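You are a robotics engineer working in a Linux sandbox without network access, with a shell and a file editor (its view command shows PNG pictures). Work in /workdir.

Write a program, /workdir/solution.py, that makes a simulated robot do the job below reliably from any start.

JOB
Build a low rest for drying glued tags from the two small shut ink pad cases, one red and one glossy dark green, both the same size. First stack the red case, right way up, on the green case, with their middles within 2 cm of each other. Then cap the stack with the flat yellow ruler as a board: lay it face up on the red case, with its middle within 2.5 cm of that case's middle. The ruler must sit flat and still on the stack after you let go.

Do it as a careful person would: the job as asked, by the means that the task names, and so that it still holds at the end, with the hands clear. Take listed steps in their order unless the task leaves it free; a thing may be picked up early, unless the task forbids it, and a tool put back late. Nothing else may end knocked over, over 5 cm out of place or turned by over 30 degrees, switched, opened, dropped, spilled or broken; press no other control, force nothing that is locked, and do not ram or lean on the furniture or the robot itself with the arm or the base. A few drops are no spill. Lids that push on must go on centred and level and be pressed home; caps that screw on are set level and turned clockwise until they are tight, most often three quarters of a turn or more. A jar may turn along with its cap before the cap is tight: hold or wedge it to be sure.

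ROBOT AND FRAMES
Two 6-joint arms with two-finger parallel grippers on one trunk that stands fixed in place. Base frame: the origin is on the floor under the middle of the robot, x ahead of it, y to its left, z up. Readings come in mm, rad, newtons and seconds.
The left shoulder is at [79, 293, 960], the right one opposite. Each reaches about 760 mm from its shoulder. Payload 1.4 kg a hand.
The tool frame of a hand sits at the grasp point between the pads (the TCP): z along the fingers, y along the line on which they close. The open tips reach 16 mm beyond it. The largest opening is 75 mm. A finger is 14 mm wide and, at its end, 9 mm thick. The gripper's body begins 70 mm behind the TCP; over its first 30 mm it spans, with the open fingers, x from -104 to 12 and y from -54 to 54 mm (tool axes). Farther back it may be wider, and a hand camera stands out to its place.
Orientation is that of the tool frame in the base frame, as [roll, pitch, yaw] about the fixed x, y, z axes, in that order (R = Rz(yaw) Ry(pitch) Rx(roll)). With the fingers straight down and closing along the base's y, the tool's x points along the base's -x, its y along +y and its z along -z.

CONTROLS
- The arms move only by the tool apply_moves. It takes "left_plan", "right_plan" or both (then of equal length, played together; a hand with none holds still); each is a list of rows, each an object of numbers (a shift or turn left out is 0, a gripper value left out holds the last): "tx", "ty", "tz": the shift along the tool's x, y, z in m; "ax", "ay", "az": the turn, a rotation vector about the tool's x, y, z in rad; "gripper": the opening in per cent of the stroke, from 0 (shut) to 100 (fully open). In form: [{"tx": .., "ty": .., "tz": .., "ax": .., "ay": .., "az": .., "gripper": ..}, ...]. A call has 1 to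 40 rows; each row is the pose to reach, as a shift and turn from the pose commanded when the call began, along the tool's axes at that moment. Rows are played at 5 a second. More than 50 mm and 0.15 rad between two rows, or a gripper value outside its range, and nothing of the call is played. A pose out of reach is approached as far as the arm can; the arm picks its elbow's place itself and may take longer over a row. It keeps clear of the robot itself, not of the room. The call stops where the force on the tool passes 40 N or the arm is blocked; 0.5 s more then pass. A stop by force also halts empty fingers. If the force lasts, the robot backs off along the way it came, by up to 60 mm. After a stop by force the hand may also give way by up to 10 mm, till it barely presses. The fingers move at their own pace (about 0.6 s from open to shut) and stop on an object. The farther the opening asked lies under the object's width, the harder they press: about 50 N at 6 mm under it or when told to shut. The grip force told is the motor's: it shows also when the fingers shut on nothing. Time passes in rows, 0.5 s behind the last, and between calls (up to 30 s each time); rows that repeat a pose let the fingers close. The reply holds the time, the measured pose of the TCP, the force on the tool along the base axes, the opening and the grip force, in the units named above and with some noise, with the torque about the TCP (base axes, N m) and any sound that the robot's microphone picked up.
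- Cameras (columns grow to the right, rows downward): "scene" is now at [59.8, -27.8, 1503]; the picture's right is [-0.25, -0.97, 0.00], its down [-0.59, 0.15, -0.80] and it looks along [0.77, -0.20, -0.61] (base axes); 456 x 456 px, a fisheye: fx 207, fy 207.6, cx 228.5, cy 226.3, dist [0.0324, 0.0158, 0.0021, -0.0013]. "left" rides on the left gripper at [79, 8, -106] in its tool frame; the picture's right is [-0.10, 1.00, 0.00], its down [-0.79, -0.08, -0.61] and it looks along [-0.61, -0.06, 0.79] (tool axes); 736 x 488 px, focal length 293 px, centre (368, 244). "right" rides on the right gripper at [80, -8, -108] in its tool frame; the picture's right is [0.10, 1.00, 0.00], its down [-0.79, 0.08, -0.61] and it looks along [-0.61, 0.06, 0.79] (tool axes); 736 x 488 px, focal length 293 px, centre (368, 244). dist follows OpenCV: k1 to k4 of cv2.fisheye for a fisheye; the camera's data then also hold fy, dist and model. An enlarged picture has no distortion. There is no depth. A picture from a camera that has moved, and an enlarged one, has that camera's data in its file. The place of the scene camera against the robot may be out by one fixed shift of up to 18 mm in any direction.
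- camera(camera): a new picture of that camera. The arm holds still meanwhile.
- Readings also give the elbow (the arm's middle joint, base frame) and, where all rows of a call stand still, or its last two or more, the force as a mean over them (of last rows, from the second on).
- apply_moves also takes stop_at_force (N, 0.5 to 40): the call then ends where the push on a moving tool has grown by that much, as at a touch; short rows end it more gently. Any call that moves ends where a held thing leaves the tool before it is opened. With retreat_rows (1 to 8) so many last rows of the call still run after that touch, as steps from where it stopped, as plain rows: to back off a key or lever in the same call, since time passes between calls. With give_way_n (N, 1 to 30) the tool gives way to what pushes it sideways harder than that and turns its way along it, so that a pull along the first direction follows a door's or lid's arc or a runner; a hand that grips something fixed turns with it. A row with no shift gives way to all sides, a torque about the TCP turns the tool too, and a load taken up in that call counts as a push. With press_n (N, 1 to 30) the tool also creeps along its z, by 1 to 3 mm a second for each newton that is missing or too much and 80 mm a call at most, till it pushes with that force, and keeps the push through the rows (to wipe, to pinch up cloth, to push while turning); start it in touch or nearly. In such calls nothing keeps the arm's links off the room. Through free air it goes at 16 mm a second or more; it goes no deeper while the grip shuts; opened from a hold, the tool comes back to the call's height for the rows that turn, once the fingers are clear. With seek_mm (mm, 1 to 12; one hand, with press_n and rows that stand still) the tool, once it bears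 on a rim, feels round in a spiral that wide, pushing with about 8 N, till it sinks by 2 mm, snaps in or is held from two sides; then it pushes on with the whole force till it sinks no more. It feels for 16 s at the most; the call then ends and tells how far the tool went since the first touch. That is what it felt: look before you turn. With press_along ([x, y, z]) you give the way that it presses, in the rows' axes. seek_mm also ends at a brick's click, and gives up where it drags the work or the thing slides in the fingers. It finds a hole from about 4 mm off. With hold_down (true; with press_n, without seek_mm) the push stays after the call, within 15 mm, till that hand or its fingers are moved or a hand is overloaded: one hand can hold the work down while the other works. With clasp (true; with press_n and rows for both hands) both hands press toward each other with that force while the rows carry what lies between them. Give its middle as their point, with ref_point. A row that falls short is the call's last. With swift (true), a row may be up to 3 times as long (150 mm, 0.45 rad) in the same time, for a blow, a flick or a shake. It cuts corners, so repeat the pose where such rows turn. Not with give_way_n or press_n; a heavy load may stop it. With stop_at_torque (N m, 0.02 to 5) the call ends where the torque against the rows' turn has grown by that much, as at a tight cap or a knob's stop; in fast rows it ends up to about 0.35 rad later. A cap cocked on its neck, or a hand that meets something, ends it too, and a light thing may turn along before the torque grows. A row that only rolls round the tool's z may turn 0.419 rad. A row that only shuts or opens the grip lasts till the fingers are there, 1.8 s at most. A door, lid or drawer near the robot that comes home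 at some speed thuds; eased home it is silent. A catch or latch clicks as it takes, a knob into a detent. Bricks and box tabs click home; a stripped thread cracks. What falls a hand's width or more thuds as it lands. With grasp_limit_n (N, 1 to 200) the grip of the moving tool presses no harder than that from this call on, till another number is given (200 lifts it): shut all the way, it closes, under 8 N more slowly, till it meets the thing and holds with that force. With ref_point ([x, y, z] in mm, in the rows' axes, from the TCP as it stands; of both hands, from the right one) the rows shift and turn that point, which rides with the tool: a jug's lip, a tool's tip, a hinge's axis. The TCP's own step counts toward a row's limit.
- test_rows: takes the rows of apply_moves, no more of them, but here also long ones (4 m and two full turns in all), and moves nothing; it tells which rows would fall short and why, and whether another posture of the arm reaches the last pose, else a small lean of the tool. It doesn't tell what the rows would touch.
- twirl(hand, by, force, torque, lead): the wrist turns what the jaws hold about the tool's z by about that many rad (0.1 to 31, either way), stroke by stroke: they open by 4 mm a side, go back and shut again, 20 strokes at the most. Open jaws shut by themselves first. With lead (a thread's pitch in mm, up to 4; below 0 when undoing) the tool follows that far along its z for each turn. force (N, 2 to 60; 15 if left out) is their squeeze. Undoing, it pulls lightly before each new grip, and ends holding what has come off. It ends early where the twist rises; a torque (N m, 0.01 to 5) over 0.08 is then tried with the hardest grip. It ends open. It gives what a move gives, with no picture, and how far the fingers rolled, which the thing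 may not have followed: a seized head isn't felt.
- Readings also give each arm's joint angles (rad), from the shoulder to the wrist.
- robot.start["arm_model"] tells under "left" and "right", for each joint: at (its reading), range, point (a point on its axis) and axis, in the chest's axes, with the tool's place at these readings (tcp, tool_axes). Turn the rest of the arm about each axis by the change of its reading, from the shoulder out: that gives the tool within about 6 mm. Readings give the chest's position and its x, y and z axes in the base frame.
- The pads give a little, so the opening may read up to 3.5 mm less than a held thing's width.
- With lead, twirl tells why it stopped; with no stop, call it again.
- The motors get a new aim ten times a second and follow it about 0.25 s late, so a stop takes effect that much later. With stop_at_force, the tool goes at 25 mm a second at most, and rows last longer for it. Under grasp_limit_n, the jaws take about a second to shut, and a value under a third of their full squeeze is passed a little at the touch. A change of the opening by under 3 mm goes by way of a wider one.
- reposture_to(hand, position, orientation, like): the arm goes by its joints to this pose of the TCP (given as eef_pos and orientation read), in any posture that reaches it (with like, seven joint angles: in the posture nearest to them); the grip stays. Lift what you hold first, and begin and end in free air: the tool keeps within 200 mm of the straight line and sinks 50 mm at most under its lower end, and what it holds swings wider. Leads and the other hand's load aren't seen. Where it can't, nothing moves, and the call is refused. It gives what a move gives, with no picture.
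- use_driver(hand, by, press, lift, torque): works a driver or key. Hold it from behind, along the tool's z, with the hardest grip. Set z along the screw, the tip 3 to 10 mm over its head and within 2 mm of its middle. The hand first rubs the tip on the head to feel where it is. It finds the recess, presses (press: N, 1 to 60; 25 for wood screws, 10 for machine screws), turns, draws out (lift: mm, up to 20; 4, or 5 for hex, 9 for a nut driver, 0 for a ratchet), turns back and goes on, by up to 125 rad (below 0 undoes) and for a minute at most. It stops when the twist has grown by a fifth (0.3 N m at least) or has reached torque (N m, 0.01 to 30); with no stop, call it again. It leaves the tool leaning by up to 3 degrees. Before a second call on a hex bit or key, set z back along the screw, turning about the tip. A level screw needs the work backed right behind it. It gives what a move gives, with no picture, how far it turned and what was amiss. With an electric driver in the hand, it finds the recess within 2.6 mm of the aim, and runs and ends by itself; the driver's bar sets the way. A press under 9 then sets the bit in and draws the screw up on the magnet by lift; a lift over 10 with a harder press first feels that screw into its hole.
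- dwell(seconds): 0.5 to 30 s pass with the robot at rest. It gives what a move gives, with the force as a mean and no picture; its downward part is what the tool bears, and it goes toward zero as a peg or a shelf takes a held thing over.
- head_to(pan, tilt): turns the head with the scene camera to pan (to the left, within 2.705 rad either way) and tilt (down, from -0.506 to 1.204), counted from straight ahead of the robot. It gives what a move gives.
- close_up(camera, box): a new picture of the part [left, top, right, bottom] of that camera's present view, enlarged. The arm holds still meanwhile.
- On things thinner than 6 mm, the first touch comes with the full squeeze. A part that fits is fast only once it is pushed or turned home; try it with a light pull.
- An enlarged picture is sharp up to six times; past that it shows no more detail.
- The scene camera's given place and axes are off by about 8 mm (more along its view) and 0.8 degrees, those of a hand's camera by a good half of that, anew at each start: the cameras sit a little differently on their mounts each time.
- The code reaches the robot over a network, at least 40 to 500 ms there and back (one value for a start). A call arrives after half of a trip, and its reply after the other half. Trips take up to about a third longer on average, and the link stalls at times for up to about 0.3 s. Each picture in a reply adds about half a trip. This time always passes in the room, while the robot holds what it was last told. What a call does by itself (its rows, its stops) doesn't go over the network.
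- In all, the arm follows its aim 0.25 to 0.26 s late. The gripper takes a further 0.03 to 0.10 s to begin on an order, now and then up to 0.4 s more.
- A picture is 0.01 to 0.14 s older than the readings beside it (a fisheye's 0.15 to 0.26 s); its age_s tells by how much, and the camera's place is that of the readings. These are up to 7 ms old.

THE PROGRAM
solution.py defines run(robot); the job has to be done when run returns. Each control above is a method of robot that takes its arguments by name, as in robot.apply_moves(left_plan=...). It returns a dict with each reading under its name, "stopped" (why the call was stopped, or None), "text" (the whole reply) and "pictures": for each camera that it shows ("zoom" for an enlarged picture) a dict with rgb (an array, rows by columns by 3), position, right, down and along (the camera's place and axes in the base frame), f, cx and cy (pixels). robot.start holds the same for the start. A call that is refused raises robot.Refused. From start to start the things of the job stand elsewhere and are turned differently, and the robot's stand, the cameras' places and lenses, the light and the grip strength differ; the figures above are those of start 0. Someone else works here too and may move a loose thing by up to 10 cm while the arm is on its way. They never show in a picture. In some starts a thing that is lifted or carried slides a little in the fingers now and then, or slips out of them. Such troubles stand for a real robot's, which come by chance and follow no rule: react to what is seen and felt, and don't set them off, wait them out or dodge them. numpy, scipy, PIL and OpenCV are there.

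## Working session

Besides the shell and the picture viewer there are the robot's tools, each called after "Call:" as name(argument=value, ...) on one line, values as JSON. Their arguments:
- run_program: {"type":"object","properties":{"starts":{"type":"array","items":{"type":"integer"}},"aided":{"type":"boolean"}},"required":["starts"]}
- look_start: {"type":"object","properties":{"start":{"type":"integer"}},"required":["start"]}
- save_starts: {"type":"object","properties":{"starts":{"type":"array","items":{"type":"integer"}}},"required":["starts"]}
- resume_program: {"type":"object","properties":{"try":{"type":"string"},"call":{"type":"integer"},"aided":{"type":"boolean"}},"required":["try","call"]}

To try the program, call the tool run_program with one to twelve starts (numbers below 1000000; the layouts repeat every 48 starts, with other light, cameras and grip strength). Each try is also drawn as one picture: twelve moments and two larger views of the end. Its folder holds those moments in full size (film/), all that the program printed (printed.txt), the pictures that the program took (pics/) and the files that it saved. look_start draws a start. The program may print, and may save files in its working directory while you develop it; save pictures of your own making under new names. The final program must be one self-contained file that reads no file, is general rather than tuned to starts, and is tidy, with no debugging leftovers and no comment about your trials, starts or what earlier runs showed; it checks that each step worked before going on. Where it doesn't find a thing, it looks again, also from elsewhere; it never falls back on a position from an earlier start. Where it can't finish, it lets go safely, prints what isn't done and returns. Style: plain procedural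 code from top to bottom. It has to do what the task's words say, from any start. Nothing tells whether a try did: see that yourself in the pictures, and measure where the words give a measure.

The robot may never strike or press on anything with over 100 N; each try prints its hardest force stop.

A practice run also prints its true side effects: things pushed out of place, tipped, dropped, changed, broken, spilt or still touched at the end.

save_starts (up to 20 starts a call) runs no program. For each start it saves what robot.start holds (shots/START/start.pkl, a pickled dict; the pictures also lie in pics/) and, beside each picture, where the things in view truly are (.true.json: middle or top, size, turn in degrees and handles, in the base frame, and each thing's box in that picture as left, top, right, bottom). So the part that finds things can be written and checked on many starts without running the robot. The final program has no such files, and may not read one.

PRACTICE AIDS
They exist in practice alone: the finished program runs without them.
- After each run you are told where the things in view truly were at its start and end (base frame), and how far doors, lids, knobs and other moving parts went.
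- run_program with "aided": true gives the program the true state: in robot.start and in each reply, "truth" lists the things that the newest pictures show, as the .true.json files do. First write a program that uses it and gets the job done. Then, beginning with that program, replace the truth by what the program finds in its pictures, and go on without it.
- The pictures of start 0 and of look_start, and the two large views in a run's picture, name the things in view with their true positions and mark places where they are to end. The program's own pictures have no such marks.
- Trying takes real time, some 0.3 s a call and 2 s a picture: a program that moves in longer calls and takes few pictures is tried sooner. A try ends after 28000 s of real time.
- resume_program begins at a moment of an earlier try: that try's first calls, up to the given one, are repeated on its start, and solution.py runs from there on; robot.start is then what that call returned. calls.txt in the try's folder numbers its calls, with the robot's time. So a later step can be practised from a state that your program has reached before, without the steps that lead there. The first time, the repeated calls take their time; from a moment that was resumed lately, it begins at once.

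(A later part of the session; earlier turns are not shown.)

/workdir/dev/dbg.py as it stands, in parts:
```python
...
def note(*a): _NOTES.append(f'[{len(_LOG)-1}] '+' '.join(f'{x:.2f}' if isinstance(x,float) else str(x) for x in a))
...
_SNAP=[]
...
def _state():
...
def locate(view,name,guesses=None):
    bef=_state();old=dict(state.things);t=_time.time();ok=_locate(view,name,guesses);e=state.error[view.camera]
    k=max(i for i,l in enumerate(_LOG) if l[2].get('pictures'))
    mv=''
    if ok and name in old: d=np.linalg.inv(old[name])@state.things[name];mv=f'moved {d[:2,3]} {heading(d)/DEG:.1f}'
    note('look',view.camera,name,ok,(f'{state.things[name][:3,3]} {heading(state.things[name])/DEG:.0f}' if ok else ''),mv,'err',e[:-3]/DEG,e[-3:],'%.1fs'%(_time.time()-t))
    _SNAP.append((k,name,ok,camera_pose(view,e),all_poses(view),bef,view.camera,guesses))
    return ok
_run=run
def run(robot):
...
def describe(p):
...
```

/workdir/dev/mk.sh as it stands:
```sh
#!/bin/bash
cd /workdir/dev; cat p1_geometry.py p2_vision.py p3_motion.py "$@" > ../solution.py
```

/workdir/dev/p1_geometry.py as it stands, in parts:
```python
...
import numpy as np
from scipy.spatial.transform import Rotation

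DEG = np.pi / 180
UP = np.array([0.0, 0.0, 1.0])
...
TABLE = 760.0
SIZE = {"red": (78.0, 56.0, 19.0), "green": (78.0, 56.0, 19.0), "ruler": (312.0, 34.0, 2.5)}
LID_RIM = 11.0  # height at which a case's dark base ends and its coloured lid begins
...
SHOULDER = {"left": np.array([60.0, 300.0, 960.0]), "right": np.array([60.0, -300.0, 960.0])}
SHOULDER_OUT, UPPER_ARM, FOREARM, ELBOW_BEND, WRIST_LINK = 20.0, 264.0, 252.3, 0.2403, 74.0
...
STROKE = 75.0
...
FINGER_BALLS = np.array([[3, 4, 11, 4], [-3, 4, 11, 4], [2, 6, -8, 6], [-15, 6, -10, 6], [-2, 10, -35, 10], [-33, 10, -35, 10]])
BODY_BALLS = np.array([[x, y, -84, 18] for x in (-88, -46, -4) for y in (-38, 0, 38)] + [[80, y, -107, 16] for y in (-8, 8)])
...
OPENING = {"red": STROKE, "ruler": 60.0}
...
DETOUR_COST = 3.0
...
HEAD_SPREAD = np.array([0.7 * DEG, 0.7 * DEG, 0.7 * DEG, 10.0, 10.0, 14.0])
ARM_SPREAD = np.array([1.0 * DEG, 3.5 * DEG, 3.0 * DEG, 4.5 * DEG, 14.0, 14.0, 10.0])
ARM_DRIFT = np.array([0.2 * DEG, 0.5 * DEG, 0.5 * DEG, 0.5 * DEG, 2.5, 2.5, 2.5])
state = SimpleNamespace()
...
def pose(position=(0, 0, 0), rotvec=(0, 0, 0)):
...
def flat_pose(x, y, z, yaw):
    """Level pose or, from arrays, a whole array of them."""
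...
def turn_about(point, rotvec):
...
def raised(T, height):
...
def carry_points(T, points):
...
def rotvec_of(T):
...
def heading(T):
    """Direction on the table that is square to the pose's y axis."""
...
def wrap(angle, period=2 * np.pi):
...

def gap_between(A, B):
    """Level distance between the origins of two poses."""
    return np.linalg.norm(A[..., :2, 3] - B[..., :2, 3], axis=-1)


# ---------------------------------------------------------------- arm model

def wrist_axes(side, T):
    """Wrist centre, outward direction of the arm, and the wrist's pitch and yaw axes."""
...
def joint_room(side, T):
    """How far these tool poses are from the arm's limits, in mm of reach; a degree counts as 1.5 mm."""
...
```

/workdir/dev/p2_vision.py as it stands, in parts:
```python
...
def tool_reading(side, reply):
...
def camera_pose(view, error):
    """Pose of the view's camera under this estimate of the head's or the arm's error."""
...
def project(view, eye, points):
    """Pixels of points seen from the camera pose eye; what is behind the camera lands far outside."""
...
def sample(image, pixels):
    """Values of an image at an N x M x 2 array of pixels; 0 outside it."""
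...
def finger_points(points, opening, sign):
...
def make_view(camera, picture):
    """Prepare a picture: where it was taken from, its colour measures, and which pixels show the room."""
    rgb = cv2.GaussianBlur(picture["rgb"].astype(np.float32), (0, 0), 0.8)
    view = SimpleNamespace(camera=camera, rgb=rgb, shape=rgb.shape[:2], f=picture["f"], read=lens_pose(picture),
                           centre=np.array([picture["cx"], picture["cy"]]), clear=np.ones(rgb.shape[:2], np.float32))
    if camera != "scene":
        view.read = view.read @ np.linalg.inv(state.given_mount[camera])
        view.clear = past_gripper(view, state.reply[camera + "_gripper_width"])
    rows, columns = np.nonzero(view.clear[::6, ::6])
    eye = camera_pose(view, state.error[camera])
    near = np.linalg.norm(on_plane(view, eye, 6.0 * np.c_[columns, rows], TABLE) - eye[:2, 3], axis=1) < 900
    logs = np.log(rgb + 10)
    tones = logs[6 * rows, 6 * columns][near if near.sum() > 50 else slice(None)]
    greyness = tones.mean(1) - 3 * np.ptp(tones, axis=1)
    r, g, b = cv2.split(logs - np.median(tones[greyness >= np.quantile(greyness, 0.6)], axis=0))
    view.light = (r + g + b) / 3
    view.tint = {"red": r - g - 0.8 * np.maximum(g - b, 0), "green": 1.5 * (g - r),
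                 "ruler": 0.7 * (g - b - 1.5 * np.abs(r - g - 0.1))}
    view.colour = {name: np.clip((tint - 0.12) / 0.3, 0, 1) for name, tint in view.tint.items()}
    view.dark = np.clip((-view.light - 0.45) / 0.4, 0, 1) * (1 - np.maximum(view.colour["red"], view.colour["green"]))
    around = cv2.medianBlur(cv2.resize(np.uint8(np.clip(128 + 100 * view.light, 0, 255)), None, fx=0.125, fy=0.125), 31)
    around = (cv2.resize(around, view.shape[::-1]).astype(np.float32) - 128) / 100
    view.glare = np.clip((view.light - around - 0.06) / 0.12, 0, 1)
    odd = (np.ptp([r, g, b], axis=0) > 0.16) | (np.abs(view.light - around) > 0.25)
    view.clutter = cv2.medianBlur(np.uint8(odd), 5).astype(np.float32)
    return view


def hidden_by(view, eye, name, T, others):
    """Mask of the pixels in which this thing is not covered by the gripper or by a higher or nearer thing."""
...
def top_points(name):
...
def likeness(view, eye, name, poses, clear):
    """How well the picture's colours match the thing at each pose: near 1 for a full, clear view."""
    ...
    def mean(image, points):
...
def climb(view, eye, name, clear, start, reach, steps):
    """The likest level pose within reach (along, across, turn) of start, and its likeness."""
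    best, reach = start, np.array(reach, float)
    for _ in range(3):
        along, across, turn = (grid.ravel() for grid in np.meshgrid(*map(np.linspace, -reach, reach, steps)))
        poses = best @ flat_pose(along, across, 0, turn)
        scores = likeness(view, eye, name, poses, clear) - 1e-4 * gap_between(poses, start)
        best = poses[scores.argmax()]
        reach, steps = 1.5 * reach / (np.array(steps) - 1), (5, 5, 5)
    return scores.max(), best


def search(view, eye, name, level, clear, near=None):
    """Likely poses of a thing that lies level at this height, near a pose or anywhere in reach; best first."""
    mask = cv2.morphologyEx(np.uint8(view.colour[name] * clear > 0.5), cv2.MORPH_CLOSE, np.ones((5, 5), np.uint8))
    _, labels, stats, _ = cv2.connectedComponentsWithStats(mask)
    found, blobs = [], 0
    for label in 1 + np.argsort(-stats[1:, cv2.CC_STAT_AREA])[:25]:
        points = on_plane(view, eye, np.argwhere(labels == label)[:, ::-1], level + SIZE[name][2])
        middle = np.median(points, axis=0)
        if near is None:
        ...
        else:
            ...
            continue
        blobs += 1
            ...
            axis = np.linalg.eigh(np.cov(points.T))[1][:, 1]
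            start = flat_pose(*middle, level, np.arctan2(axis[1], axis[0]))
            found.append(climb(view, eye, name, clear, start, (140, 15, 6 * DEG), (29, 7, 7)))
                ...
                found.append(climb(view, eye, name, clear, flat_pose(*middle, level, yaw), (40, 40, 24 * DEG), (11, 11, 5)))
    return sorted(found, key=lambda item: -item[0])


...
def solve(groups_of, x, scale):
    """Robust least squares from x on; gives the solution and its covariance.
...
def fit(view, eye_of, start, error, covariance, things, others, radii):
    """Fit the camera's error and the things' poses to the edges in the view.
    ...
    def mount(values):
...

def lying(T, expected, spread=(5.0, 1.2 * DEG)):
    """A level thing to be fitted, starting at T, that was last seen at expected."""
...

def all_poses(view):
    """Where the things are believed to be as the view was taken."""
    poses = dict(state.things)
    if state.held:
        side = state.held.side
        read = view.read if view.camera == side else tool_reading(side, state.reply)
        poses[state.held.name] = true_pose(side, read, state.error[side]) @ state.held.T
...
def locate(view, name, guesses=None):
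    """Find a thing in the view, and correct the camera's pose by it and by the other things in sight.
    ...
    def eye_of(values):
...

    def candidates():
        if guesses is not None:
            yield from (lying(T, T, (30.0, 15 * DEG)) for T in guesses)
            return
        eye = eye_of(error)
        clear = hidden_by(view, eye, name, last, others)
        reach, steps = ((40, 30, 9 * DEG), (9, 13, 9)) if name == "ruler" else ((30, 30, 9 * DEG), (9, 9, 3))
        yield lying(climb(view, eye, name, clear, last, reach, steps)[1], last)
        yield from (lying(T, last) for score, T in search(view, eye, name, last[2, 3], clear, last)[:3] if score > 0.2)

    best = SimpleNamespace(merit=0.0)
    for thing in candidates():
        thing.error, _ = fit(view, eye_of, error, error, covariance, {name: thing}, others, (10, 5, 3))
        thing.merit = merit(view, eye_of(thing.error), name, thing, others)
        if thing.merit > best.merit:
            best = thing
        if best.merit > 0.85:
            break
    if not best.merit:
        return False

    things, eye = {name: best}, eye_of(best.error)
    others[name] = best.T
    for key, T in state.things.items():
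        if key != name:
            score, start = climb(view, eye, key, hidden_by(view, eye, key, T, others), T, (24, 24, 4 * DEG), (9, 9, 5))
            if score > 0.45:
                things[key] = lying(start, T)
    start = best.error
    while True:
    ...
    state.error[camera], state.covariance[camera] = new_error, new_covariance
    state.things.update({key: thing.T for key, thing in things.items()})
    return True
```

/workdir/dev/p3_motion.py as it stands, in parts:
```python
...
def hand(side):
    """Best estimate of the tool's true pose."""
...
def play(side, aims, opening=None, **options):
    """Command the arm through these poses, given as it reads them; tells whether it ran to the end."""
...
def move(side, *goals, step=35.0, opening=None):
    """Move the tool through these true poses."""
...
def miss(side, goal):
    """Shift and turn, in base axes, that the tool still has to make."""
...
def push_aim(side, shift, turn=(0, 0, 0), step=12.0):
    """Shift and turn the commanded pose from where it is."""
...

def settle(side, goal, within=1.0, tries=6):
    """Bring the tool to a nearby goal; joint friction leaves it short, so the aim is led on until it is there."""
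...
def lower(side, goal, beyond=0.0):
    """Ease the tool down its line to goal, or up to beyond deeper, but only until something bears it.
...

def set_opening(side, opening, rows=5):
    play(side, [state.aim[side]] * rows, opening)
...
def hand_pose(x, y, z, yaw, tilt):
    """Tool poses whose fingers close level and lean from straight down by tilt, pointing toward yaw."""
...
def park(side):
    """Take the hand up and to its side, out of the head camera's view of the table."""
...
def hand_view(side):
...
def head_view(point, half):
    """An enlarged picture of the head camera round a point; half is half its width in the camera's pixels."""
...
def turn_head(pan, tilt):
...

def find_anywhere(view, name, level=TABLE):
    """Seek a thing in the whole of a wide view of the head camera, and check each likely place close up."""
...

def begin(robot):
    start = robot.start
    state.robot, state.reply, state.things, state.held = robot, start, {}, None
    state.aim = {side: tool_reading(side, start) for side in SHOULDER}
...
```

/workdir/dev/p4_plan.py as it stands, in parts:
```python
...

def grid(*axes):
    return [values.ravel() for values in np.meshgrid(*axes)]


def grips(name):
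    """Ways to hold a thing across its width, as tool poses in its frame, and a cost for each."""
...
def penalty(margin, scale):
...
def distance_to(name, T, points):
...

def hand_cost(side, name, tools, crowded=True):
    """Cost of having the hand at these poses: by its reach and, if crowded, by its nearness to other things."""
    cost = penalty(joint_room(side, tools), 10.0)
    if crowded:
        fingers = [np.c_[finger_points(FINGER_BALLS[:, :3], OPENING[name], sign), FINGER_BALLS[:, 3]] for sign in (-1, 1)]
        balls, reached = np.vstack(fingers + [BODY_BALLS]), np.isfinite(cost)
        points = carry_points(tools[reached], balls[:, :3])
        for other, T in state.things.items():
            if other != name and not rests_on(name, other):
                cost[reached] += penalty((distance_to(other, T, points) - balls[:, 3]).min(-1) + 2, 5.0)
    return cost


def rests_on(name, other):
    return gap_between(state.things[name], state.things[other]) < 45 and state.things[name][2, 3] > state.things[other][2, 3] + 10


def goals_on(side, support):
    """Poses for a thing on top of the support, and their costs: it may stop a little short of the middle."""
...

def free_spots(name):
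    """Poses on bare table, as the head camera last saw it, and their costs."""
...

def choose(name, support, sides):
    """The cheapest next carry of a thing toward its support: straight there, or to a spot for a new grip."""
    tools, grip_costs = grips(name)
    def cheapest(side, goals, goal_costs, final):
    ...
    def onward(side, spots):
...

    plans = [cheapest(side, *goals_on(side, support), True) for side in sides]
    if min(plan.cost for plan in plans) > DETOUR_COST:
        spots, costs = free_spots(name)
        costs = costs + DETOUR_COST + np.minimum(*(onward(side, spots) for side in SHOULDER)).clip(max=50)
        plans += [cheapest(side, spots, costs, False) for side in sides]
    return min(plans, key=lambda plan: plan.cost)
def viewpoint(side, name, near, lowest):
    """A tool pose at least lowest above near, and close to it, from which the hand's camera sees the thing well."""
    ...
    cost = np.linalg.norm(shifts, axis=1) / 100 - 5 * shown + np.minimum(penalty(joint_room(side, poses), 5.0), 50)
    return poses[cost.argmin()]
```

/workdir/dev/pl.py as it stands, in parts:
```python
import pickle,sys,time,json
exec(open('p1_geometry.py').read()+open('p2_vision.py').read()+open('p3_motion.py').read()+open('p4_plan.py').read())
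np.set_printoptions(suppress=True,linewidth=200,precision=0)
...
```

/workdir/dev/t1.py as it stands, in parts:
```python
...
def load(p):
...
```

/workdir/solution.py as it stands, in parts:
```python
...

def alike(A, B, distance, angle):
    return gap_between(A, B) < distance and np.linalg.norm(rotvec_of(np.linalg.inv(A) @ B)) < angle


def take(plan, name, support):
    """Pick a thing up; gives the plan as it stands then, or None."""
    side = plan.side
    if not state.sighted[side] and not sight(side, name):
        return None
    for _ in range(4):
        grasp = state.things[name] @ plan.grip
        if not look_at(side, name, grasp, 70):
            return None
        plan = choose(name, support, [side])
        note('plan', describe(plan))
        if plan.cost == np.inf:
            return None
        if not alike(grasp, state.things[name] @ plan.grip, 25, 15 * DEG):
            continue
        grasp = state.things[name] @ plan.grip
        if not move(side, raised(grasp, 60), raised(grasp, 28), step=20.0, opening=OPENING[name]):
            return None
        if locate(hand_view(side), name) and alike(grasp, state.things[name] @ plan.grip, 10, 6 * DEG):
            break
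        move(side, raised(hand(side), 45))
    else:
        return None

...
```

View /workdir/pics/b.png

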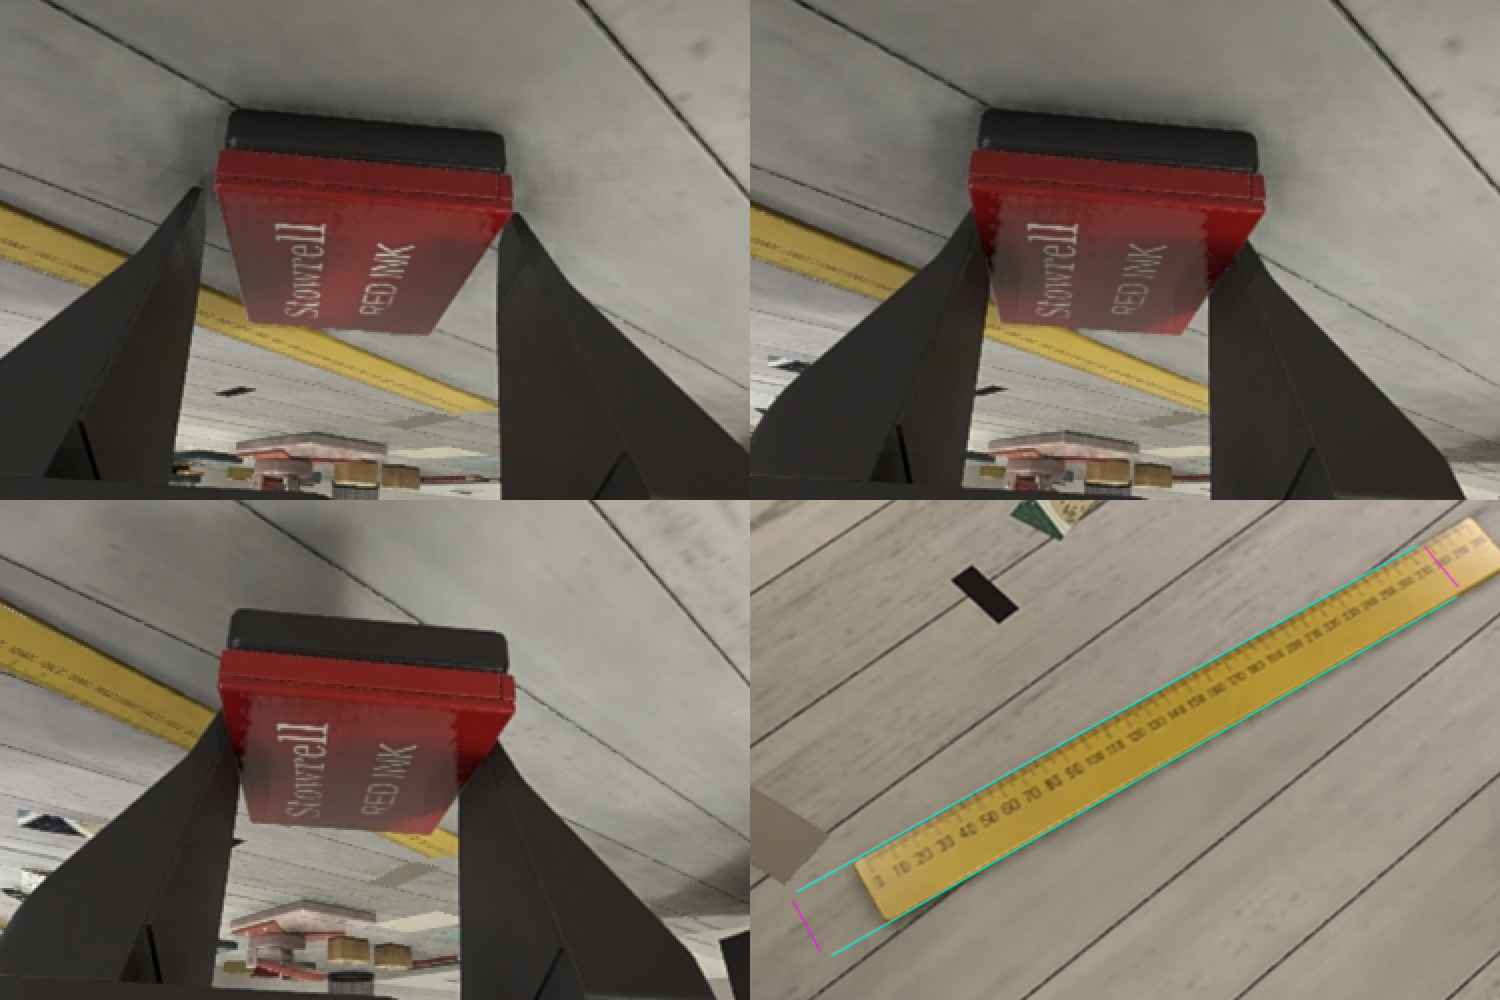

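```bash
cd /workdir/dev; cat > fr.py <<'E'
import pickle,sys,glob
exec(open('p1_geometry.py').read()+open('p2_vision.py').read())
np.set_printoptions(suppress=True,linewidth=200,precision=1)
def jac(side,r):
    T=tool_reading(side,r);c,out,pa,ya=wrist_axes(side,T);hinge=c-WRIST_LINK*np.cross(ya,pa)
    J=[(SHOULDER[side],UP),(SHOULDER[side]+SHOULDER_OUT*out,pa),(np.array(r[side+'_elbow']),pa),(hinge,pa),(c,ya),(c,T[:3,2])]
    return np.array([np.r_[np.cross(a,T[:3,3]-p),a] for p,a in J]).T
def lags(run):
    L=pickle.load(open(glob.glob(f'../runs/{run}*')[0]+'/log.pkl','rb'));aim={s:tool_reading(s,L[0][2]) for s in SHOULDER};last={s:L[0][2] for s in SHOULDER};out=[]
    for i,(n,k,r) in enumerate(L):
        if n!='apply_moves': continue
        s='left' if 'left_plan' in k else 'right';w=k[s+'_plan'][-1]
        aim[s]=aim[s]@pose([1000*w[a] for a in('tx','ty','tz')],[w[a] for a in('ax','ay','az')])
        T=tool_reading(s,r)
        if r['stopped']: aim[s]=T
        lag=np.linalg.solve(jac(s,r),np.r_[aim[s][:3,3]-T[:3,3],rotvec_of(aim[s]@np.linalg.inv(T))])
        dq=(np.array(r[s+'_joint angles'])-last[s][s+'_joint angles'])[[0,1,3,4,5,6]]*[-1,1,1,1,1,1];last[s]=r
        out.append((i,s,lag*1000,dq*1000))
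    return out
if __name__=='__main__':
    for i,s,l,d in lags(sys.argv[1]):
        if int(sys.argv[2])<=i<=int(sys.argv[3]): print(i,s[0],' '.join(f'{a:6.1f}({b:5.0f})' for a,b in zip(l,d)))
E
python fr.py 009 0 55; python fr.py 008 140 162
```

```text
1 l    5.6( 1056)   11.5( -134)   -5.9(   47)   -0.9(  -12)    6.6(  -23)    9.2( -746)
2 r   -5.8(  925)    1.4( -293)  -13.9(   55)   13.3(  138)  -11.7(   -7)   -9.4( -618)
9 r    2.1(-1147)    9.6(  634)   -5.5( -474)   -3.1( -162)    1.1(   12)   -5.3(  248)
11 r   -5.3(  136)   10.0( -112)    1.8(  408)   -1.4( -457)  -11.3( -428)  -10.0( -934)
13 r   -5.1(    4)   10.9(   72)    4.0(   56)   -4.4( -123)   -9.9(    2)   -0.5(    4)
15 r    0.4(   -0)  -16.4(  -53)    1.8(  -80)   -3.8(  149)   -0.8(    0)    1.2(   -2)
16 r    4.4(  -93)    2.8(  287)    4.4( -498)   -5.3(  159)    8.9(   19)    8.1(  121)
18 r    4.5(   -1)   19.6(   26)  -10.8(  100)    4.0( -135)    4.7(   -1)    0.3(    1)
20 r    2.9(   -2)   17.6(   21)  -10.8(   19)    6.0(  -42)    3.7(    1)   -0.1(    0)
21 r    3.8(   -2)   15.4(   14)  -10.4(   -9)    0.1(   14)    4.7(    0)    0.2(    0)
22 r    2.7(   -2)   15.2(    5)   -9.9(    0)    0.5(   -8)    3.0(    4)   -1.8(    0)
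23 r    2.1(   -0)   14.4(    7)   -8.7(    0)   -3.1(   -6)    2.4(    0)   -2.3(    0)
24 r    1.5(   -0)   11.4(    5)   -0.6(    0)  -10.0(   -5)    1.8(    0)   -3.4(    0)
25 r    1.5(   -0)    8.8(    5)    7.8(    0)  -11.5(  -12)    2.2(   -2)    0.3(   -3)
26 r    1.0(   -0)    9.9(    0)   13.8(    4)  -14.5(   -5)    2.6(    2)    2.8(    0)
27 r    0.3(   -0)    9.9(    0)    9.2(   12)   -9.4(  -11)    2.4(    0)    4.8(    0)
28 r    1.1(    2)    7.8(    7)    2.6(    5)   -6.4(   -3)    2.3(    0)    5.3(    0)
30 r    1.1(   -0)    7.9(    0)    1.9(    0)   -3.0(   -4)    2.9(   -2)    1.7(    5)
32 r    0.4(   -0)  -28.0(   -3)   -5.7(  -16)   -1.2(   54)    0.2(    0)    0.8(   -2)
33 r    0.0(   -0)  -24.1(  -49)   -4.8(  -85)   -2.2(  163)   -0.1(    0)    1.1(    0)
35 r   -0.0(   86)    0.0(   23)   -0.0(  -75)    0.0( -173)   -0.0(  438)    0.0(  971)
36 r   -0.4(  145)    8.4(  -13)    3.9(  113)    4.3( -117)   -3.6(  -50)    0.1( -121)
38 r    0.2(   -0)    7.1(    0)    3.8(    9)    3.6(    3)   -3.8(    0)    0.9(   -3)
39 r    1.0(   -0)   10.5(    0)   -0.4(   12)    2.6(   -7)   -3.3(    0)    0.8(    0)
40 r    1.8(   -2)   13.7(    2)   -3.8(    6)    1.0(   -5)   -2.9(    0)    0.7(    0)
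41 r    1.5(   -0)   11.3(    7)   -1.0(    0)   -5.5(   -3)   -2.0(    0)    1.4(    0)
42 r    0.5(   -2)   11.3(    5)   -1.6(    3)    3.0(  -20)   -2.3(    1)    1.0(    0)
43 r    0.3(   -0)   15.1(    0)   -6.6(   10)    5.4(   -7)   -1.9(    0)    1.2(    0)
44 r    0.0(    2)   10.1(   11)    1.0(   -7)   -5.4(    4)   -3.1(    0)    1.1(    0)
45 r    0.3(   -0)   13.5(    0)    2.4(    6)    1.9(  -19)   -3.1(    0)    0.1(    0)
46 r   -1.1(   -2)   17.9(    2)    5.7(    0)   -0.3(    0)   -3.0(    0)   -0.0(    0)
47 r   -0.5(   -0)    0.5(    0)   -5.1(   -2)   26.0(    3)   -2.7(    0)    0.4(    0)
49 r   -0.9(   -0)   -1.9(    0)    4.5(   -9)    0.7(   25)   -1.3(   -1)    1.5(    0)
50 r    0.2(    2)   -0.7(    0)    2.5(    2)    5.6(   -6)   -1.8(    0)    0.8(    0)
51 r    0.2(   -0)  -24.7(   -4)   -3.7(  -28)    2.3(   56)   -0.8(    0)   -0.3(    0)
52 r    0.7(   -0)  -27.1(  -24)    0.9( -106)    5.1(  154)   -0.9(    1)    0.3(   -2)
54 r   -5.7(  890)    8.8( -793)    1.0(  509)   -2.3(  607)   -5.8(  -26)  -11.2( -284)
140 r    1.0(    2)  -26.2(  -40)    0.8(  -71)    7.2(  147)   -4.0(    5)    0.7(    0)
141 r    1.2(   70)  -27.0( -108)   19.5(  281)  -13.3( -339)  -16.5( -209)   11.4(   16)
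143 r    2.2(   -0)    2.0(   43)   22.8(   30)  -22.1(  -96)  -16.5(    0)   12.2(    0)
144 r    4.9(    1)   -6.0(    9)   36.2(   13)  -29.0(  -19)   -9.6(  -25)   14.2(   12)
145 r    4.2(   -3)  -10.9(   -2)   14.2(   30)   -6.5(  -23)   -8.5(    6)    5.2(    7)
146 r    5.5(    2)  -18.3(    2)    4.1(  -10)    3.0(   11)   -5.1(    0)   -2.0(    0)
147 r    5.0(   -2)  -23.4(   -2)    9.8(  -18)   -5.5(   19)   -3.0(    1)   -1.2(   -8)
148 r    4.0(   -0)  -28.4(   -2)   17.7(    4)   -9.9(  -11)   -1.4(    0)    1.9(    0)
149 r    5.4(    2)  -27.7(   -3)   20.4(    1)  -12.0(    0)    1.9(    0)    5.4(    0)
151 r    5.7(   -0)  -23.5(   -2)   19.1(    4)  -12.2(   -5)    1.1(    0)    4.7(    0)
152 r    4.1(   -2)  -19.0(    2)   18.3(    0)   -9.0(   -7)   -0.3(    0)    3.8(    0)
153 r    4.4(   -0)  -15.5(    0)   17.4(    3)   -8.5(   -5)    1.3(    0)    4.4(    0)
154 r    3.8(   -0)  -11.7(    0)   16.4(    4)   -9.9(   -5)   -1.1(    0)    3.1(    0)
155 r    4.2(   -0)   -7.6(    0)   15.8(    2)  -10.6(   -5)   -0.7(    0)    3.2(    0)
156 r    4.7(   -0)   -3.2(    0)   15.2(    0)   -9.5(   -4)    0.8(    0)    3.5(    0)
157 r    3.8(   -0)   -0.4(    2)   17.0(    0)   -8.3(   -9)    0.3(    0)    4.4(    0)
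158 r    4.9(    2)    2.5(    1)   13.0(    3)   -7.5(   -5)    0.5(    0)    4.0(    0)
159 r    3.2(   -2)    1.5(    6)   12.6(    0)   -4.7(   -7)   -0.5(    0)    2.7(    0)
160 r    4.5(   -0)   -0.5(    5)   17.6(    0)  -11.5(   -3)   -0.4(    0)    5.0(    0)
162 r    1.2(    2)  -20.8(  -65)   -2.4(  -45)    6.8(  155)   -4.9(    4)   -0.3(    1)
```

```bash
cd /workdir/dev; python - <<'E'
s=open('p1_geometry.py').read()
s=s.replace('''SIZE = {"red": (78.0, 56.0, 19.0), "green": (78.0, 56.0, 19.0), "ruler": (312.0, 34.0, 2.5)}''',
'''SIZE = {"green": (78.0, 56.0, 19.0), "red": (78.0, 56.0, 19.0), "ruler": (312.0, 34.0, 2.5)}
BELOW = {"green": (), "red": ("green",), "ruler": ("green", "red")}  # what a thing can lie on''')
s=s.replace("from scipy.spatial","from scipy.optimize import linprog\nfrom scipy.spatial")
s=s.replace('''def gap_between(A, B):''','''def grid(*axes):
    return [values.ravel() for values in np.meshgrid(*axes)]


def gap_between(A, B):''')
s=s.replace('''

# ---------------------------------------------------------------- arm model''','''

def alike(A, B, distance, angle):
    return gap_between(A, B) < distance and np.linalg.norm(rotvec_of(np.linalg.inv(A) @ B)) < angle


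def is_level(T):
    return T[2, 2] > np.cos(0.3 * DEG)


def resting(name, T):
    """The pose in which a thing lies at the place and heading of T: on the table, on another, or leaning on it."""
    length, width, _ = SIZE[name]
    level = flat_pose(*T[:2, 3], TABLE, heading(T))
    x, y = grid(np.linspace(-length / 2, length / 2, int(length / 4)), np.linspace(-width / 2, width / 2, 9))
    points, floor = carry_points(level, np.c_[x, y, 0 * x]), np.zeros(len(x))
    for other in set(BELOW[name]) & set(state.things):
        local = carry_points(np.linalg.inv(state.things[other]), points)
        over = (np.abs(local[:, :2]) < np.array(SIZE[other][:2]) / 2 - 3).all(1)
        floor = np.maximum(floor, over * (SIZE[other][2] - local[:, 2]))
    if not floor.any():
        return level
    rise, roll, height = linprog([0, 0, 1], -np.c_[x, y, np.ones(len(x))], -floor, bounds=(None, None)).x
    return level @ pose(height * UP, [np.arctan(roll), -np.arctan(rise), 0])


# ---------------------------------------------------------------- arm model''')
open('p1_geometry.py','w').write(s)

s=open('p4_plan.py').read()
s=s.replace('''def grid(*axes):
    return [values.ravel() for values in np.meshgrid(*axes)]


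''','')
a=s.index('def hand_cost');b=s.index('def goals_on')
s=s[:a]+'''def hand_cost(side, name, tools, crowded=True):
    """Cost of having the hand at these poses: by its reach and, if crowded, by its nearness to other things."""
    cost = penalty(joint_room(side, tools), 10.0)
    if crowded:
        fingers = [np.c_[finger_points(FINGER_BALLS[:, :3], OPENING[name], sign), FINGER_BALLS[:, 3]] for sign in (-1, 1)]
        balls, reached = np.vstack([BODY_BALLS] + fingers), np.isfinite(cost)
        points = carry_points(tools[reached], balls[:, :3])
        cost[reached] += penalty((points[..., 2] - TABLE - balls[:, 3])[:, :len(BODY_BALLS)].min(-1) + 2, 2.0)
        for other, T in state.things.items():
            if other != name:
                underneath = name in state.things and state.things[name][2, 3] > T[2, 3] + SIZE[other][2] / 3
                cost[reached] += penalty((distance_to(other, T, points) - balls[:, 3]).min(-1) + 2 + 6 * underneath, 5.0)
    return cost


'''+s[b:]
a=s.index('def free_spots');b=s.index('def choose')
s=s[:a]+'''def footprints(name, poses):
    """Points of the table under a thing at these poses and a little round it."""
    length, width, _ = SIZE[name]
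    points = carry_points(poses, top_points(name) * [1 + 40 / length, 1 + 40 / width, 0])
    points[..., 2] = TABLE
    return points


def clutter_at(points):
    """Share of each set of points that was not bare table when the head camera last looked."""
    view = state.wide
    return 1 - sample(view.bare, project(view, camera_pose(view, state.error["scene"]), points)).mean(1)


def free_spots(name):
    """Poses in which to lay a thing on the table, and their costs."""
    x, y, yaw = grid(np.arange(380, 621, 40), np.arange(-160, 201, 40), np.arange(0, 2 * np.pi, 15 * DEG))
    spots = flat_pose(x, y, TABLE, yaw)
    points = footprints(name, spots)
    costs = 20 * clutter_at(points)
    for other, T in state.things.items():
        if other != name:
            costs = costs + penalty(distance_to(other, T, points).min(1), 5.0)
    best = np.argsort(costs)[:800]
    return spots[best], costs[best]


'''+s[b:]
s=s.replace('''    """The cheapest next carry of a thing toward its support: straight there, or to a spot for a new grip."""''',
'''    """The cheapest next carry of a thing: straight to its support, or to a spot on the table for a new grip.

    With no support the thing is only laid aside.
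    """''')
s=s.replace('''    plans = [cheapest(side, *goals_on(side, support), True) for side in sides]
    if min(plan.cost for plan in plans) > DETOUR_COST:
        spots, costs = free_spots(name)
        costs = costs + DETOUR_COST + np.minimum(*(onward(side, spots) for side in SHOULDER)).clip(max=50)
''','''    plans = [cheapest(side, *goals_on(side, support), True) for side in sides if support]
    if all(plan.cost > DETOUR_COST for plan in plans):
        spots, costs = free_spots(name)
        if support:
            costs = costs + DETOUR_COST + np.minimum(*(onward(side, spots) for side in SHOULDER))
''')
s=s.replace('''    return poses[cost.argmin()]''','''    if state.held:
        cost += 2 * clutter_at(footprints(state.held.name, poses @ state.held.T))
    return poses[cost.argmin()]''')
open('p4_plan.py','w').write(s)

s=open('p2_vision.py').read()
s=s.replace("    view.clutter = cv2.medianBlur(np.uint8(odd), 5).astype(np.float32)","    view.bare = 1 - cv2.medianBlur(np.uint8(odd), 5).astype(np.float32)")
s=s.replace("        along, across, turn = (grid.ravel() for grid in np.meshgrid(*map(np.linspace, -reach, reach, steps)))","        along, across, turn = grid(*map(np.linspace, -reach, reach, steps))")
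s=s.replace('''def search(view, eye, name, level, clear, near=None):
    """Likely poses of a thing that lies level at this height, near a pose or anywhere in reach; best first."""''','''def refine(view, eye, name, clear, start):
    """The likest pose close to start, and its likeness."""
    if name != "ruler":
        return climb(view, eye, name, clear, start, (30, 30, 9 * DEG), (9, 9, 3))
    _, start = climb(view, eye, name, clear, start, (30, 30, 9 * DEG), (3, 13, 11))
    return climb(view, eye, name, clear, start, (80, 2, 0.5 * DEG), (33, 3, 3))


def lifted(view, eye, name, clear, flat):
    """Poses in which a thing could rest that looks as if it lay on the table at flat, with their likeness."""
    found = []
    for height in np.arange(1 + 2 * len(BELOW[name])) * SIZE["red"][2] / 2:
        ray = eye[:3, 3] - flat[:3, 3]
        T = resting(name, pose(ray * height / ray[2]) @ flat)
        if abs(T[2, 3] - TABLE - height) < 8:
            score, T = refine(view, eye, name, clear, T)
            found.append((score, resting(name, T)))
    return found


def search(view, eye, name, clear, near=None):
    """Likely poses of a thing, near a pose or anywhere in reach, with their likeness; best first."""''')
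s=s.replace("level + SIZE[name][2])","TABLE + SIZE[name][2])").replace("flat_pose(*middle, level,","flat_pose(*middle, TABLE,")
s=s.replace('''    return sorted(found, key=lambda item: -item[0])''','''    found = [item for score, T in found if score > 0.25 for item in lifted(view, eye, name, clear, T)]
    return sorted(found, key=lambda item: -item[0])''')
a=s.index('def lying(');b=s.index('def all_poses')
s=s[:a]+'''def lying(T, last):
    """A thing to be fitted from T on, that was last seen at the pose last, or never."""
    if last is not None and abs(wrap(heading(T) - heading(last))) > np.pi / 2:
        T = T @ flat_pose(0, 0, 0, np.pi)
    give = 0.0 if is_level(T) else 1.0
    if last is not None and is_level(T) == is_level(last) and abs(T[2, 3] - last[2, 3]) <= 4 * give + 0.01:
        expected, shift, turn = last, 5.0, 1.2 * DEG
    else:
        expected, shift, turn = T, 30.0, 15 * DEG
    return SimpleNamespace(T=T, expected=expected, spread=np.array([shift, shift, 3 * give, 4 * DEG * give, 3 * DEG * give, turn]))


def merit(view, eye, name, thing, others):
    """Rating of a fitted thing by its edges and by the colours of what shows of it: 0 if it isn't there."""
    clear = hidden_by(view, eye, name, thing.T, others)
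    shown = sample(clear, project(view, eye, carry_points(thing.T, top_points(name)))[None]).mean()
    colours = likeness(view, eye, name, thing.T[None], clear)[0] / max(shown, 0.3)
    stayed = thing.spread[0] < 10 and gap_between(thing.T, thing.expected) < 12
    if thing.matched < max(2 if stayed else 3, 0.6 * thing.in_sight) or colours < 0.4 or shown < 0.4 and not stayed:
        return 0.0
    return (thing.matched / thing.in_sight + min(colours, 1)) / 2


'''+s[b:]
a=s.index('    def candidates():');b=s.index('    things, eye = {name: best}')
s=s[:a]+'''    def candidates():
        eye = eye_of(error)
        clear = hidden_by(view, eye, name, guesses[0] if guesses else last, others)
        for T in guesses or [last]:
            yield refine(view, eye, name, clear, T)[1]
        if not guesses:
            yield last
            yield from (T for score, T in search(view, eye, name, clear, last)[:4] if score > 0.2)

    best = SimpleNamespace(merit=0.0)
    for T in candidates():
        thing = lying(T, last)
        thing.error, _ = fit(view, eye_of, error, error, covariance, {name: thing}, others, (10, 5, 3))
        thing.merit = merit(view, eye_of(thing.error), name, thing, others)
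        plausible = (abs(resting(name, thing.T)[2, 3] - thing.T[2, 3]) < 7
                     and (thing.error - error) @ np.linalg.solve(covariance, thing.error - error) < 40)
        if plausible and thing.merit > best.merit:
            best = thing
        if best.merit > 0.85:
            break
    if not best.merit:
        return False

'''+s[b:]
s=s.replace('''            if score > 0.45:
                things[key] = lying(start, T)
''','''            things[key] = lying(start if score > 0.5 else T, T)
''')
s=s.replace('''    state.things.update({key: thing.T for key, thing in things.items()})
    return True
''','''    state.things.update({key: thing.T for key, thing in things.items()})
    state.seen.update(things)
    return True


def check_hold(view):
    """Measure where the held thing sits in the fingers now; tells whether it shows there."""
    held = state.held
    thing = SimpleNamespace(T=held.T, expected=held.T, spread=np.array([10, 1.5, 4, 1.5 * DEG, 6 * DEG, 1.5 * DEG]))
    bare = SimpleNamespace(**{**vars(view), "clear": np.ones_like(view.clear) if held.name == "red" else view.clear})
    fit(bare, lambda values: state.mount[held.side] @ pose(values), np.zeros(3), np.zeros(3), 0.01 * np.eye(3),
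        {held.name: thing}, {}, (20, 10, 5, 3))
    if thing.matched < max(2, 0.55 * thing.in_sight):
        return False
    held.T = thing.T
    return True
''')
open('p2_vision.py','w').write(s)

s=open('p3_motion.py').read()
a=s.index('def settle(');b=s.index('def set_opening')
s=s[:a]+'''def lower(side, goal, way, beyond):
    """Ease the tool along way to goal and up to beyond farther, but only until something bears it.

    Tells whether it was borne. That shows in the aim running ahead of the tool by more than joint friction explains.
    """
    free_lag = 5.0
    for _ in range(30):
        shift, turn = miss(side, goal)
        left = shift @ way + beyond
        if left < 1.2:
            return False
        before = tool_reading(side, state.reply)[:3, 3]
        if not push_aim(side, 0.6 * (shift - (shift @ way) * way) + np.clip(left / 2, 1.5, 3) * way, 0.6 * turn):
            return True
        now = tool_reading(side, state.reply)[:3, 3]
        lag = (state.aim[side][:3, 3] - now) @ way
        note('  lower', miss(side, goal)[0], 'lag', lag, goal[:3, :3].T @ miss(side, goal)[1] / DEG, state.reply[side + '_contact_force'])
        if (now - before) @ way > 1.0:
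            free_lag = max(lag, 3.0)
        elif lag > free_lag + (6.0 if shift @ way < 6 else 10.0):
            return True
    return False


def unload(side, angle):
    """Turn the aim up about the shoulder, whose friction holds the arm back most."""
    pitch_axis = wrist_axes(side, state.aim[side])[2]
    return play(side, [turn_about(SHOULDER[side], -angle * pitch_axis) @ state.aim[side]] * 2)


def relax(side):
    """Take the aim back to the height at which the tool is, so that it stops pressing."""
    now = tool_reading(side, state.reply)[:3, 3]
    return unload(side, (now[2] - state.aim[side][2, 3]) / np.linalg.norm((now - SHOULDER[side])[:2]))


def rise(side, height, way=UP):
    """Draw the tool back gently from where it is; tells whether that went through."""
    start = hand(side)
    if not (relax(side) and unload(side, 0.018) and push_aim(side, 14 * way, step=5.0)):
        return False
    shift, turn = miss(side, pose(height * way) @ start)
    note('  rise', miss(side, start)[0], start[:3, :3].T @ turn / DEG)
    return push_aim(side, shift, turn, step=12.0)


'''+s[b:]
a=s.index('def find_anywhere');b=s.index('def begin')
s=s[:a]+'''def close_view(name, T):
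    return head_view(T[:3, 3], 48 if name == "ruler" else 38)


def find_anywhere(view, name):
    """Seek a thing in the whole of a wide view of the head camera, and check each likely place close up."""
    found = [T for score, T in search(view, camera_pose(view, state.error["scene"]), name, view.clear) if score > 0.3]
    for _ in range(3):
        if found:
            here = [T for T in found if gap_between(T, found[0]) < 60]
            found = [T for T in found if gap_between(T, here[0]) >= 60]
            if locate(close_view(name, here[0]), name, here[:4]):
                return True
    return False


'''+s[b:]
s=s.replace("state.things, state.held = robot, start, {}, None","state.things, state.seen, state.held = robot, start, {}, set(), None")
open('p3_motion.py','w').write(s)
E
cat > p5_job.py <<'E'

# ---------------------------------------------------------------- the job

def holding():
    """Tells whether the held thing is still in the fingers; if not, it is looked for below the hand."""
    held = state.held
    if held and abs(state.reply[held.side + "_gripper_width"] - SIZE[held.name][1] + 1) > 5:
        state.things[held.name] = resting(held.name, hand(held.side) @ held.T)
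        state.held = None
    return state.held is not None


def look_at(side, name, near, lowest):
    """Bring the hand's camera to a view of a thing from above the tool pose near, and locate it."""
    opening = None if state.held else OPENING.get(name, STROKE) if state.calibrated[side] else STROKE
    for extra in (0, 50):
        if not move(side, viewpoint(side, name, near, lowest + extra), opening=opening):
            return False
        view = hand_view(side)
        if state.held:
            check_hold(view)
        if locate(view, name):
            return True
    return False


def sight(side, name):
    """First look with an arm: steep and from high up, because its readings may still be far out."""
    place = state.things[name][:3, 3]
    out = place - SHOULDER[side]
    near = hand_pose(*place, np.arctan2(out[1], out[0]), np.interp(np.linalg.norm(out[:2]), [450, 700], [0.1, 0.5]))
    state.sighted[side] = look_at(side, name, near, 140)
    return state.sighted[side]


def reach_for(plan, name):
    """Bring the open fingers down round a thing, watching that it stays put; tells whether they are there."""
    side, before = plan.side, state.things[name]
    up = before[:3, 2]

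    def grasp(height=0.0):
        return pose(height * up) @ state.things[name] @ plan.grip

    def unmoved():
        return locate(hand_view(side), name) and alike(before, state.things[name], 14, 6 * DEG)

    if not (move(side, raised(grasp(30), 30), grasp(30), step=20.0, opening=OPENING[name]) and unmoved()):
        return False
    on_table = before[2, 3] < TABLE + 1
    move(side, grasp(14), step=10.0)
    borne = lower(side, grasp(), -up, 0.0 if name == "red" else 8.0 if on_table else 4.0)
    there = unmoved()
    left = grasp()[:3, :3].T @ miss(side, grasp())[0]
    note('down', borne, there, miss(side, grasp())[0], left)
    return there and abs(left[1]) < 8 and -miss(side, grasp())[0] @ up < 5 and (borne or name == "red" or not on_table)


def take(plan, name, support):
    """Pick a thing up; gives the plan as it stands then, or None."""
    side = plan.side
    if not state.sighted[side] and not sight(side, name):
        return None
    for _ in range(5):
        expected = state.things[name] @ plan.grip
        if not look_at(side, name, expected, 70):
            return None
        plan = choose(name, support, [side])
        note('plan', describe(plan))
        if plan.cost == np.inf:
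            return None
        if alike(expected, state.things[name] @ plan.grip, 25, 15 * DEG):
            if reach_for(plan, name):
                break
            rise(side, 55)
    else:
        return None

    T = np.linalg.inv(hand(side)) @ state.things.pop(name)
    T[1, 3] = 0
    state.held = SimpleNamespace(side=side, name=name, T=T)
    note('width', set_opening(side, 0, rows=7))
    if holding():
        check_hold(hand_view(side))
        rise(side, 40 if name == "red" else 55)
    return plan if holding() and check_hold(hand_view(side)) else None


def put(plan, name, support):
    """Carry the held thing to its goal and let go of it there."""
    side = plan.side
    for _ in range(3):
        before = plan.goal
        if plan.final:
            found = look_at(side, support, plan.goal @ np.linalg.inv(state.held.T), 35)
            if not holding():
                return
            plan = choose(name, support if found else None, [side])
            note('plan', describe(plan))

        def tool(height):
            return raised(plan.goal, height) @ np.linalg.inv(state.held.T)

        move(side, tool(35), tool(18), step=20.0)
        if not holding():
            return
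        view = hand_view(side)
        check_hold(view)
        if plan.final:
            before = state.things[support]
            if locate(view, support):
                if not alike(before, state.things[support], 10, 10 * DEG):
                    rise(side, 25)
                    continue
                plan.goal = pose(state.things[support][:3, 3] - before[:3, 3]) @ plan.goal
        borne = lower(side, tool(0), -UP, 8.0 if name == "red" else 0.0)
        note('down', borne, miss(side, tool(0))[0])
        if not holding():
            return
        if borne or name == "ruler":
            break
        rise(side, 45)
    let_go()


def let_go():
    side, name = state.held.side, state.held.name
    relax(side)
    check_hold(hand_view(side))
    state.things[name], state.held = resting(name, hand(side) @ state.held.T), None
    set_opening(side, SIZE[name][1] + 6, rows=3)
    set_opening(side, OPENING[name], rows=4)
    rise(side, 60)
    locate(hand_view(side), name)


def survey():
    """Find all things with the head camera; gives the names of those that it doesn't show."""
    for side in SHOULDER:
        park(side)
    turn_head(0.0, 0.95)
    state.wide, state.seen = head_view([560, 0, TABLE], 85), set()
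    for name in 2 * list(SIZE):
        if name not in state.seen and not (name in state.things and locate(close_view(name, state.things[name]), name)):
            find_anywhere(state.wide, name)
    return [name for name in SIZE if name not in state.seen]


def lies_on(name, support, within):
    T, base = state.things[name], state.things[support]
    return is_level(T) and abs(T[2, 3] - base[2, 3] - SIZE[support][2]) < 3 and gap_between(T, base) < within


def next_step():
    """The thing to move next and its support, or None when the job is done."""
    if not lies_on("red", "green", 16):
        return ("ruler", None) if state.things["ruler"][2, 3] > TABLE + 1 else ("red", "green")
    return None if lies_on("ruler", "red", 19) else ("ruler", "red")


def run(robot):
    begin(robot)
    for _ in range(7):
        missing = survey()
        note('SURVEY', missing, 'gaps', [round(float(gap_between(state.things[a], state.things[b])), 1) for a, b in (('red', 'green'), ('ruler', 'red')) if not missing])
        if missing:
            break
        step = next_step()
        if step is None:
            print("The red case lies on the green one, and the ruler on top.")
            return
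        plan = choose(*step, SHOULDER)
        note('plan', describe(plan))
        if plan.cost == np.inf:
            break
        plan = take(plan, *step)
        if plan:
            put(plan, *step)
        elif state.held:
            put(choose(step[0], None, [state.held.side]), step[0], None)
    print("Not done")
E
python - <<'E'
s=open('/workdir/dev/dbg.py').read()
s=s.replace("_run=run","""_check=check_hold
def check_hold(view):
    bef=_state();old=state.held.T;ok=_check(view);d=np.linalg.inv(old)@state.held.T
    k=max(i for i,l in enumerate(_LOG) if l[2].get('pictures'));note('hold',ok,d[:3,3],rotvec_of(d)/DEG)
    _SNAP.append((k,'held',ok,camera_pose(view,state.error[view.camera]),all_poses(view),bef,view.camera,None))
    return ok
_run=run""")
s=s.replace("'err',e[:-3]","'lean %.0f'%(np.arccos(min(state.things[name][2,2],1))/DEG) if ok and not is_level(state.things[name]) else '','err',e[:-3]")
open('/workdir/dev/dbg.py','w').write(s)
E
./mk.sh p4_plan.py p5_job.py dbg.py; python replay.py 009 15; cat ../runs/rep/notes.txt
```

```text
[6] look scene green True [564.8 -97.9 760. ] -8   err [-0.3 -0.3  0.2] [ 0.3 -3.  -6.6] 0.1s
[7] look scene red True [426.3 -42.8 760. ] 84   err [-0.5 -0.2  0.2] [-0.3 -4.8 -6.3] 0.4s
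[8] look scene ruler True [488.6 155.9 760. ] 125   err [-0.5 -0.2  0.1] [-0.9 -4.4 -4.9] 0.3s
[8] SURVEY [] gaps [148.8, 208.2]
[8] plan right cost 0.1 tilt 28 back 0 final True goal [564.5 -97.9 779. ] 22
[10]    truth ink p [441.0, -57.0, 768.0] -96.0 0 | ink p [580.0, -112.0, 768.0] 173.0 0 | ruler [503.0, 141.0, 761.0] -54.0 0
[10] look right red True [426.7 -42.2 760. ] 84 moved [ 0.6 -0.3] 0.2  err [ 1.  -1.8  2.   0.4] [-20.4  15.6   0.6] 0.8s
[12]    truth ink p [441.0, -57.0, 768.0] -96.0 0 | ink p [580.0, -112.0, 768.0] 173.0 0 | ruler [503.0, 141.0, 761.0] -54.0 0
[12] look right red True [427.5 -42.7 760. ] 83 moved [-0.4 -0.9] -0.3  err [ 0.6 -2.5  1.8 -0.4] [-25.5  16.8   0.2] 0.4s
[12] plan right cost 0.1 tilt 28 back 0 final True goal [566.2 -99.1 779. ] 17
[14]    truth ink p [480.0, 18.0, 768.0] -97.0 0 | ink p [580.0, -112.0, 768.0] 173.0 0 | ruler [503.0, 141.0, 761.0] -54.0 0
[14] look right red True [466.4  33.  760. ] 82 moved [ 79.7 -30.1] -1.2  err [ 0.6 -2.4  1.8 -0.4] [-25.5  16.2   0.2] 0.8sreplay ends at 16 apply_moves
```

```bash
cd /workdir/dev; sed -i 's/4.5 \* DEG, 14.0, 14.0, 10.0/4.5 * DEG, 20.0, 20.0, 10.0/' p1_geometry.py; ./mk.sh p4_plan.py p5_job.py dbg.py
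```

```text
(no output)
```

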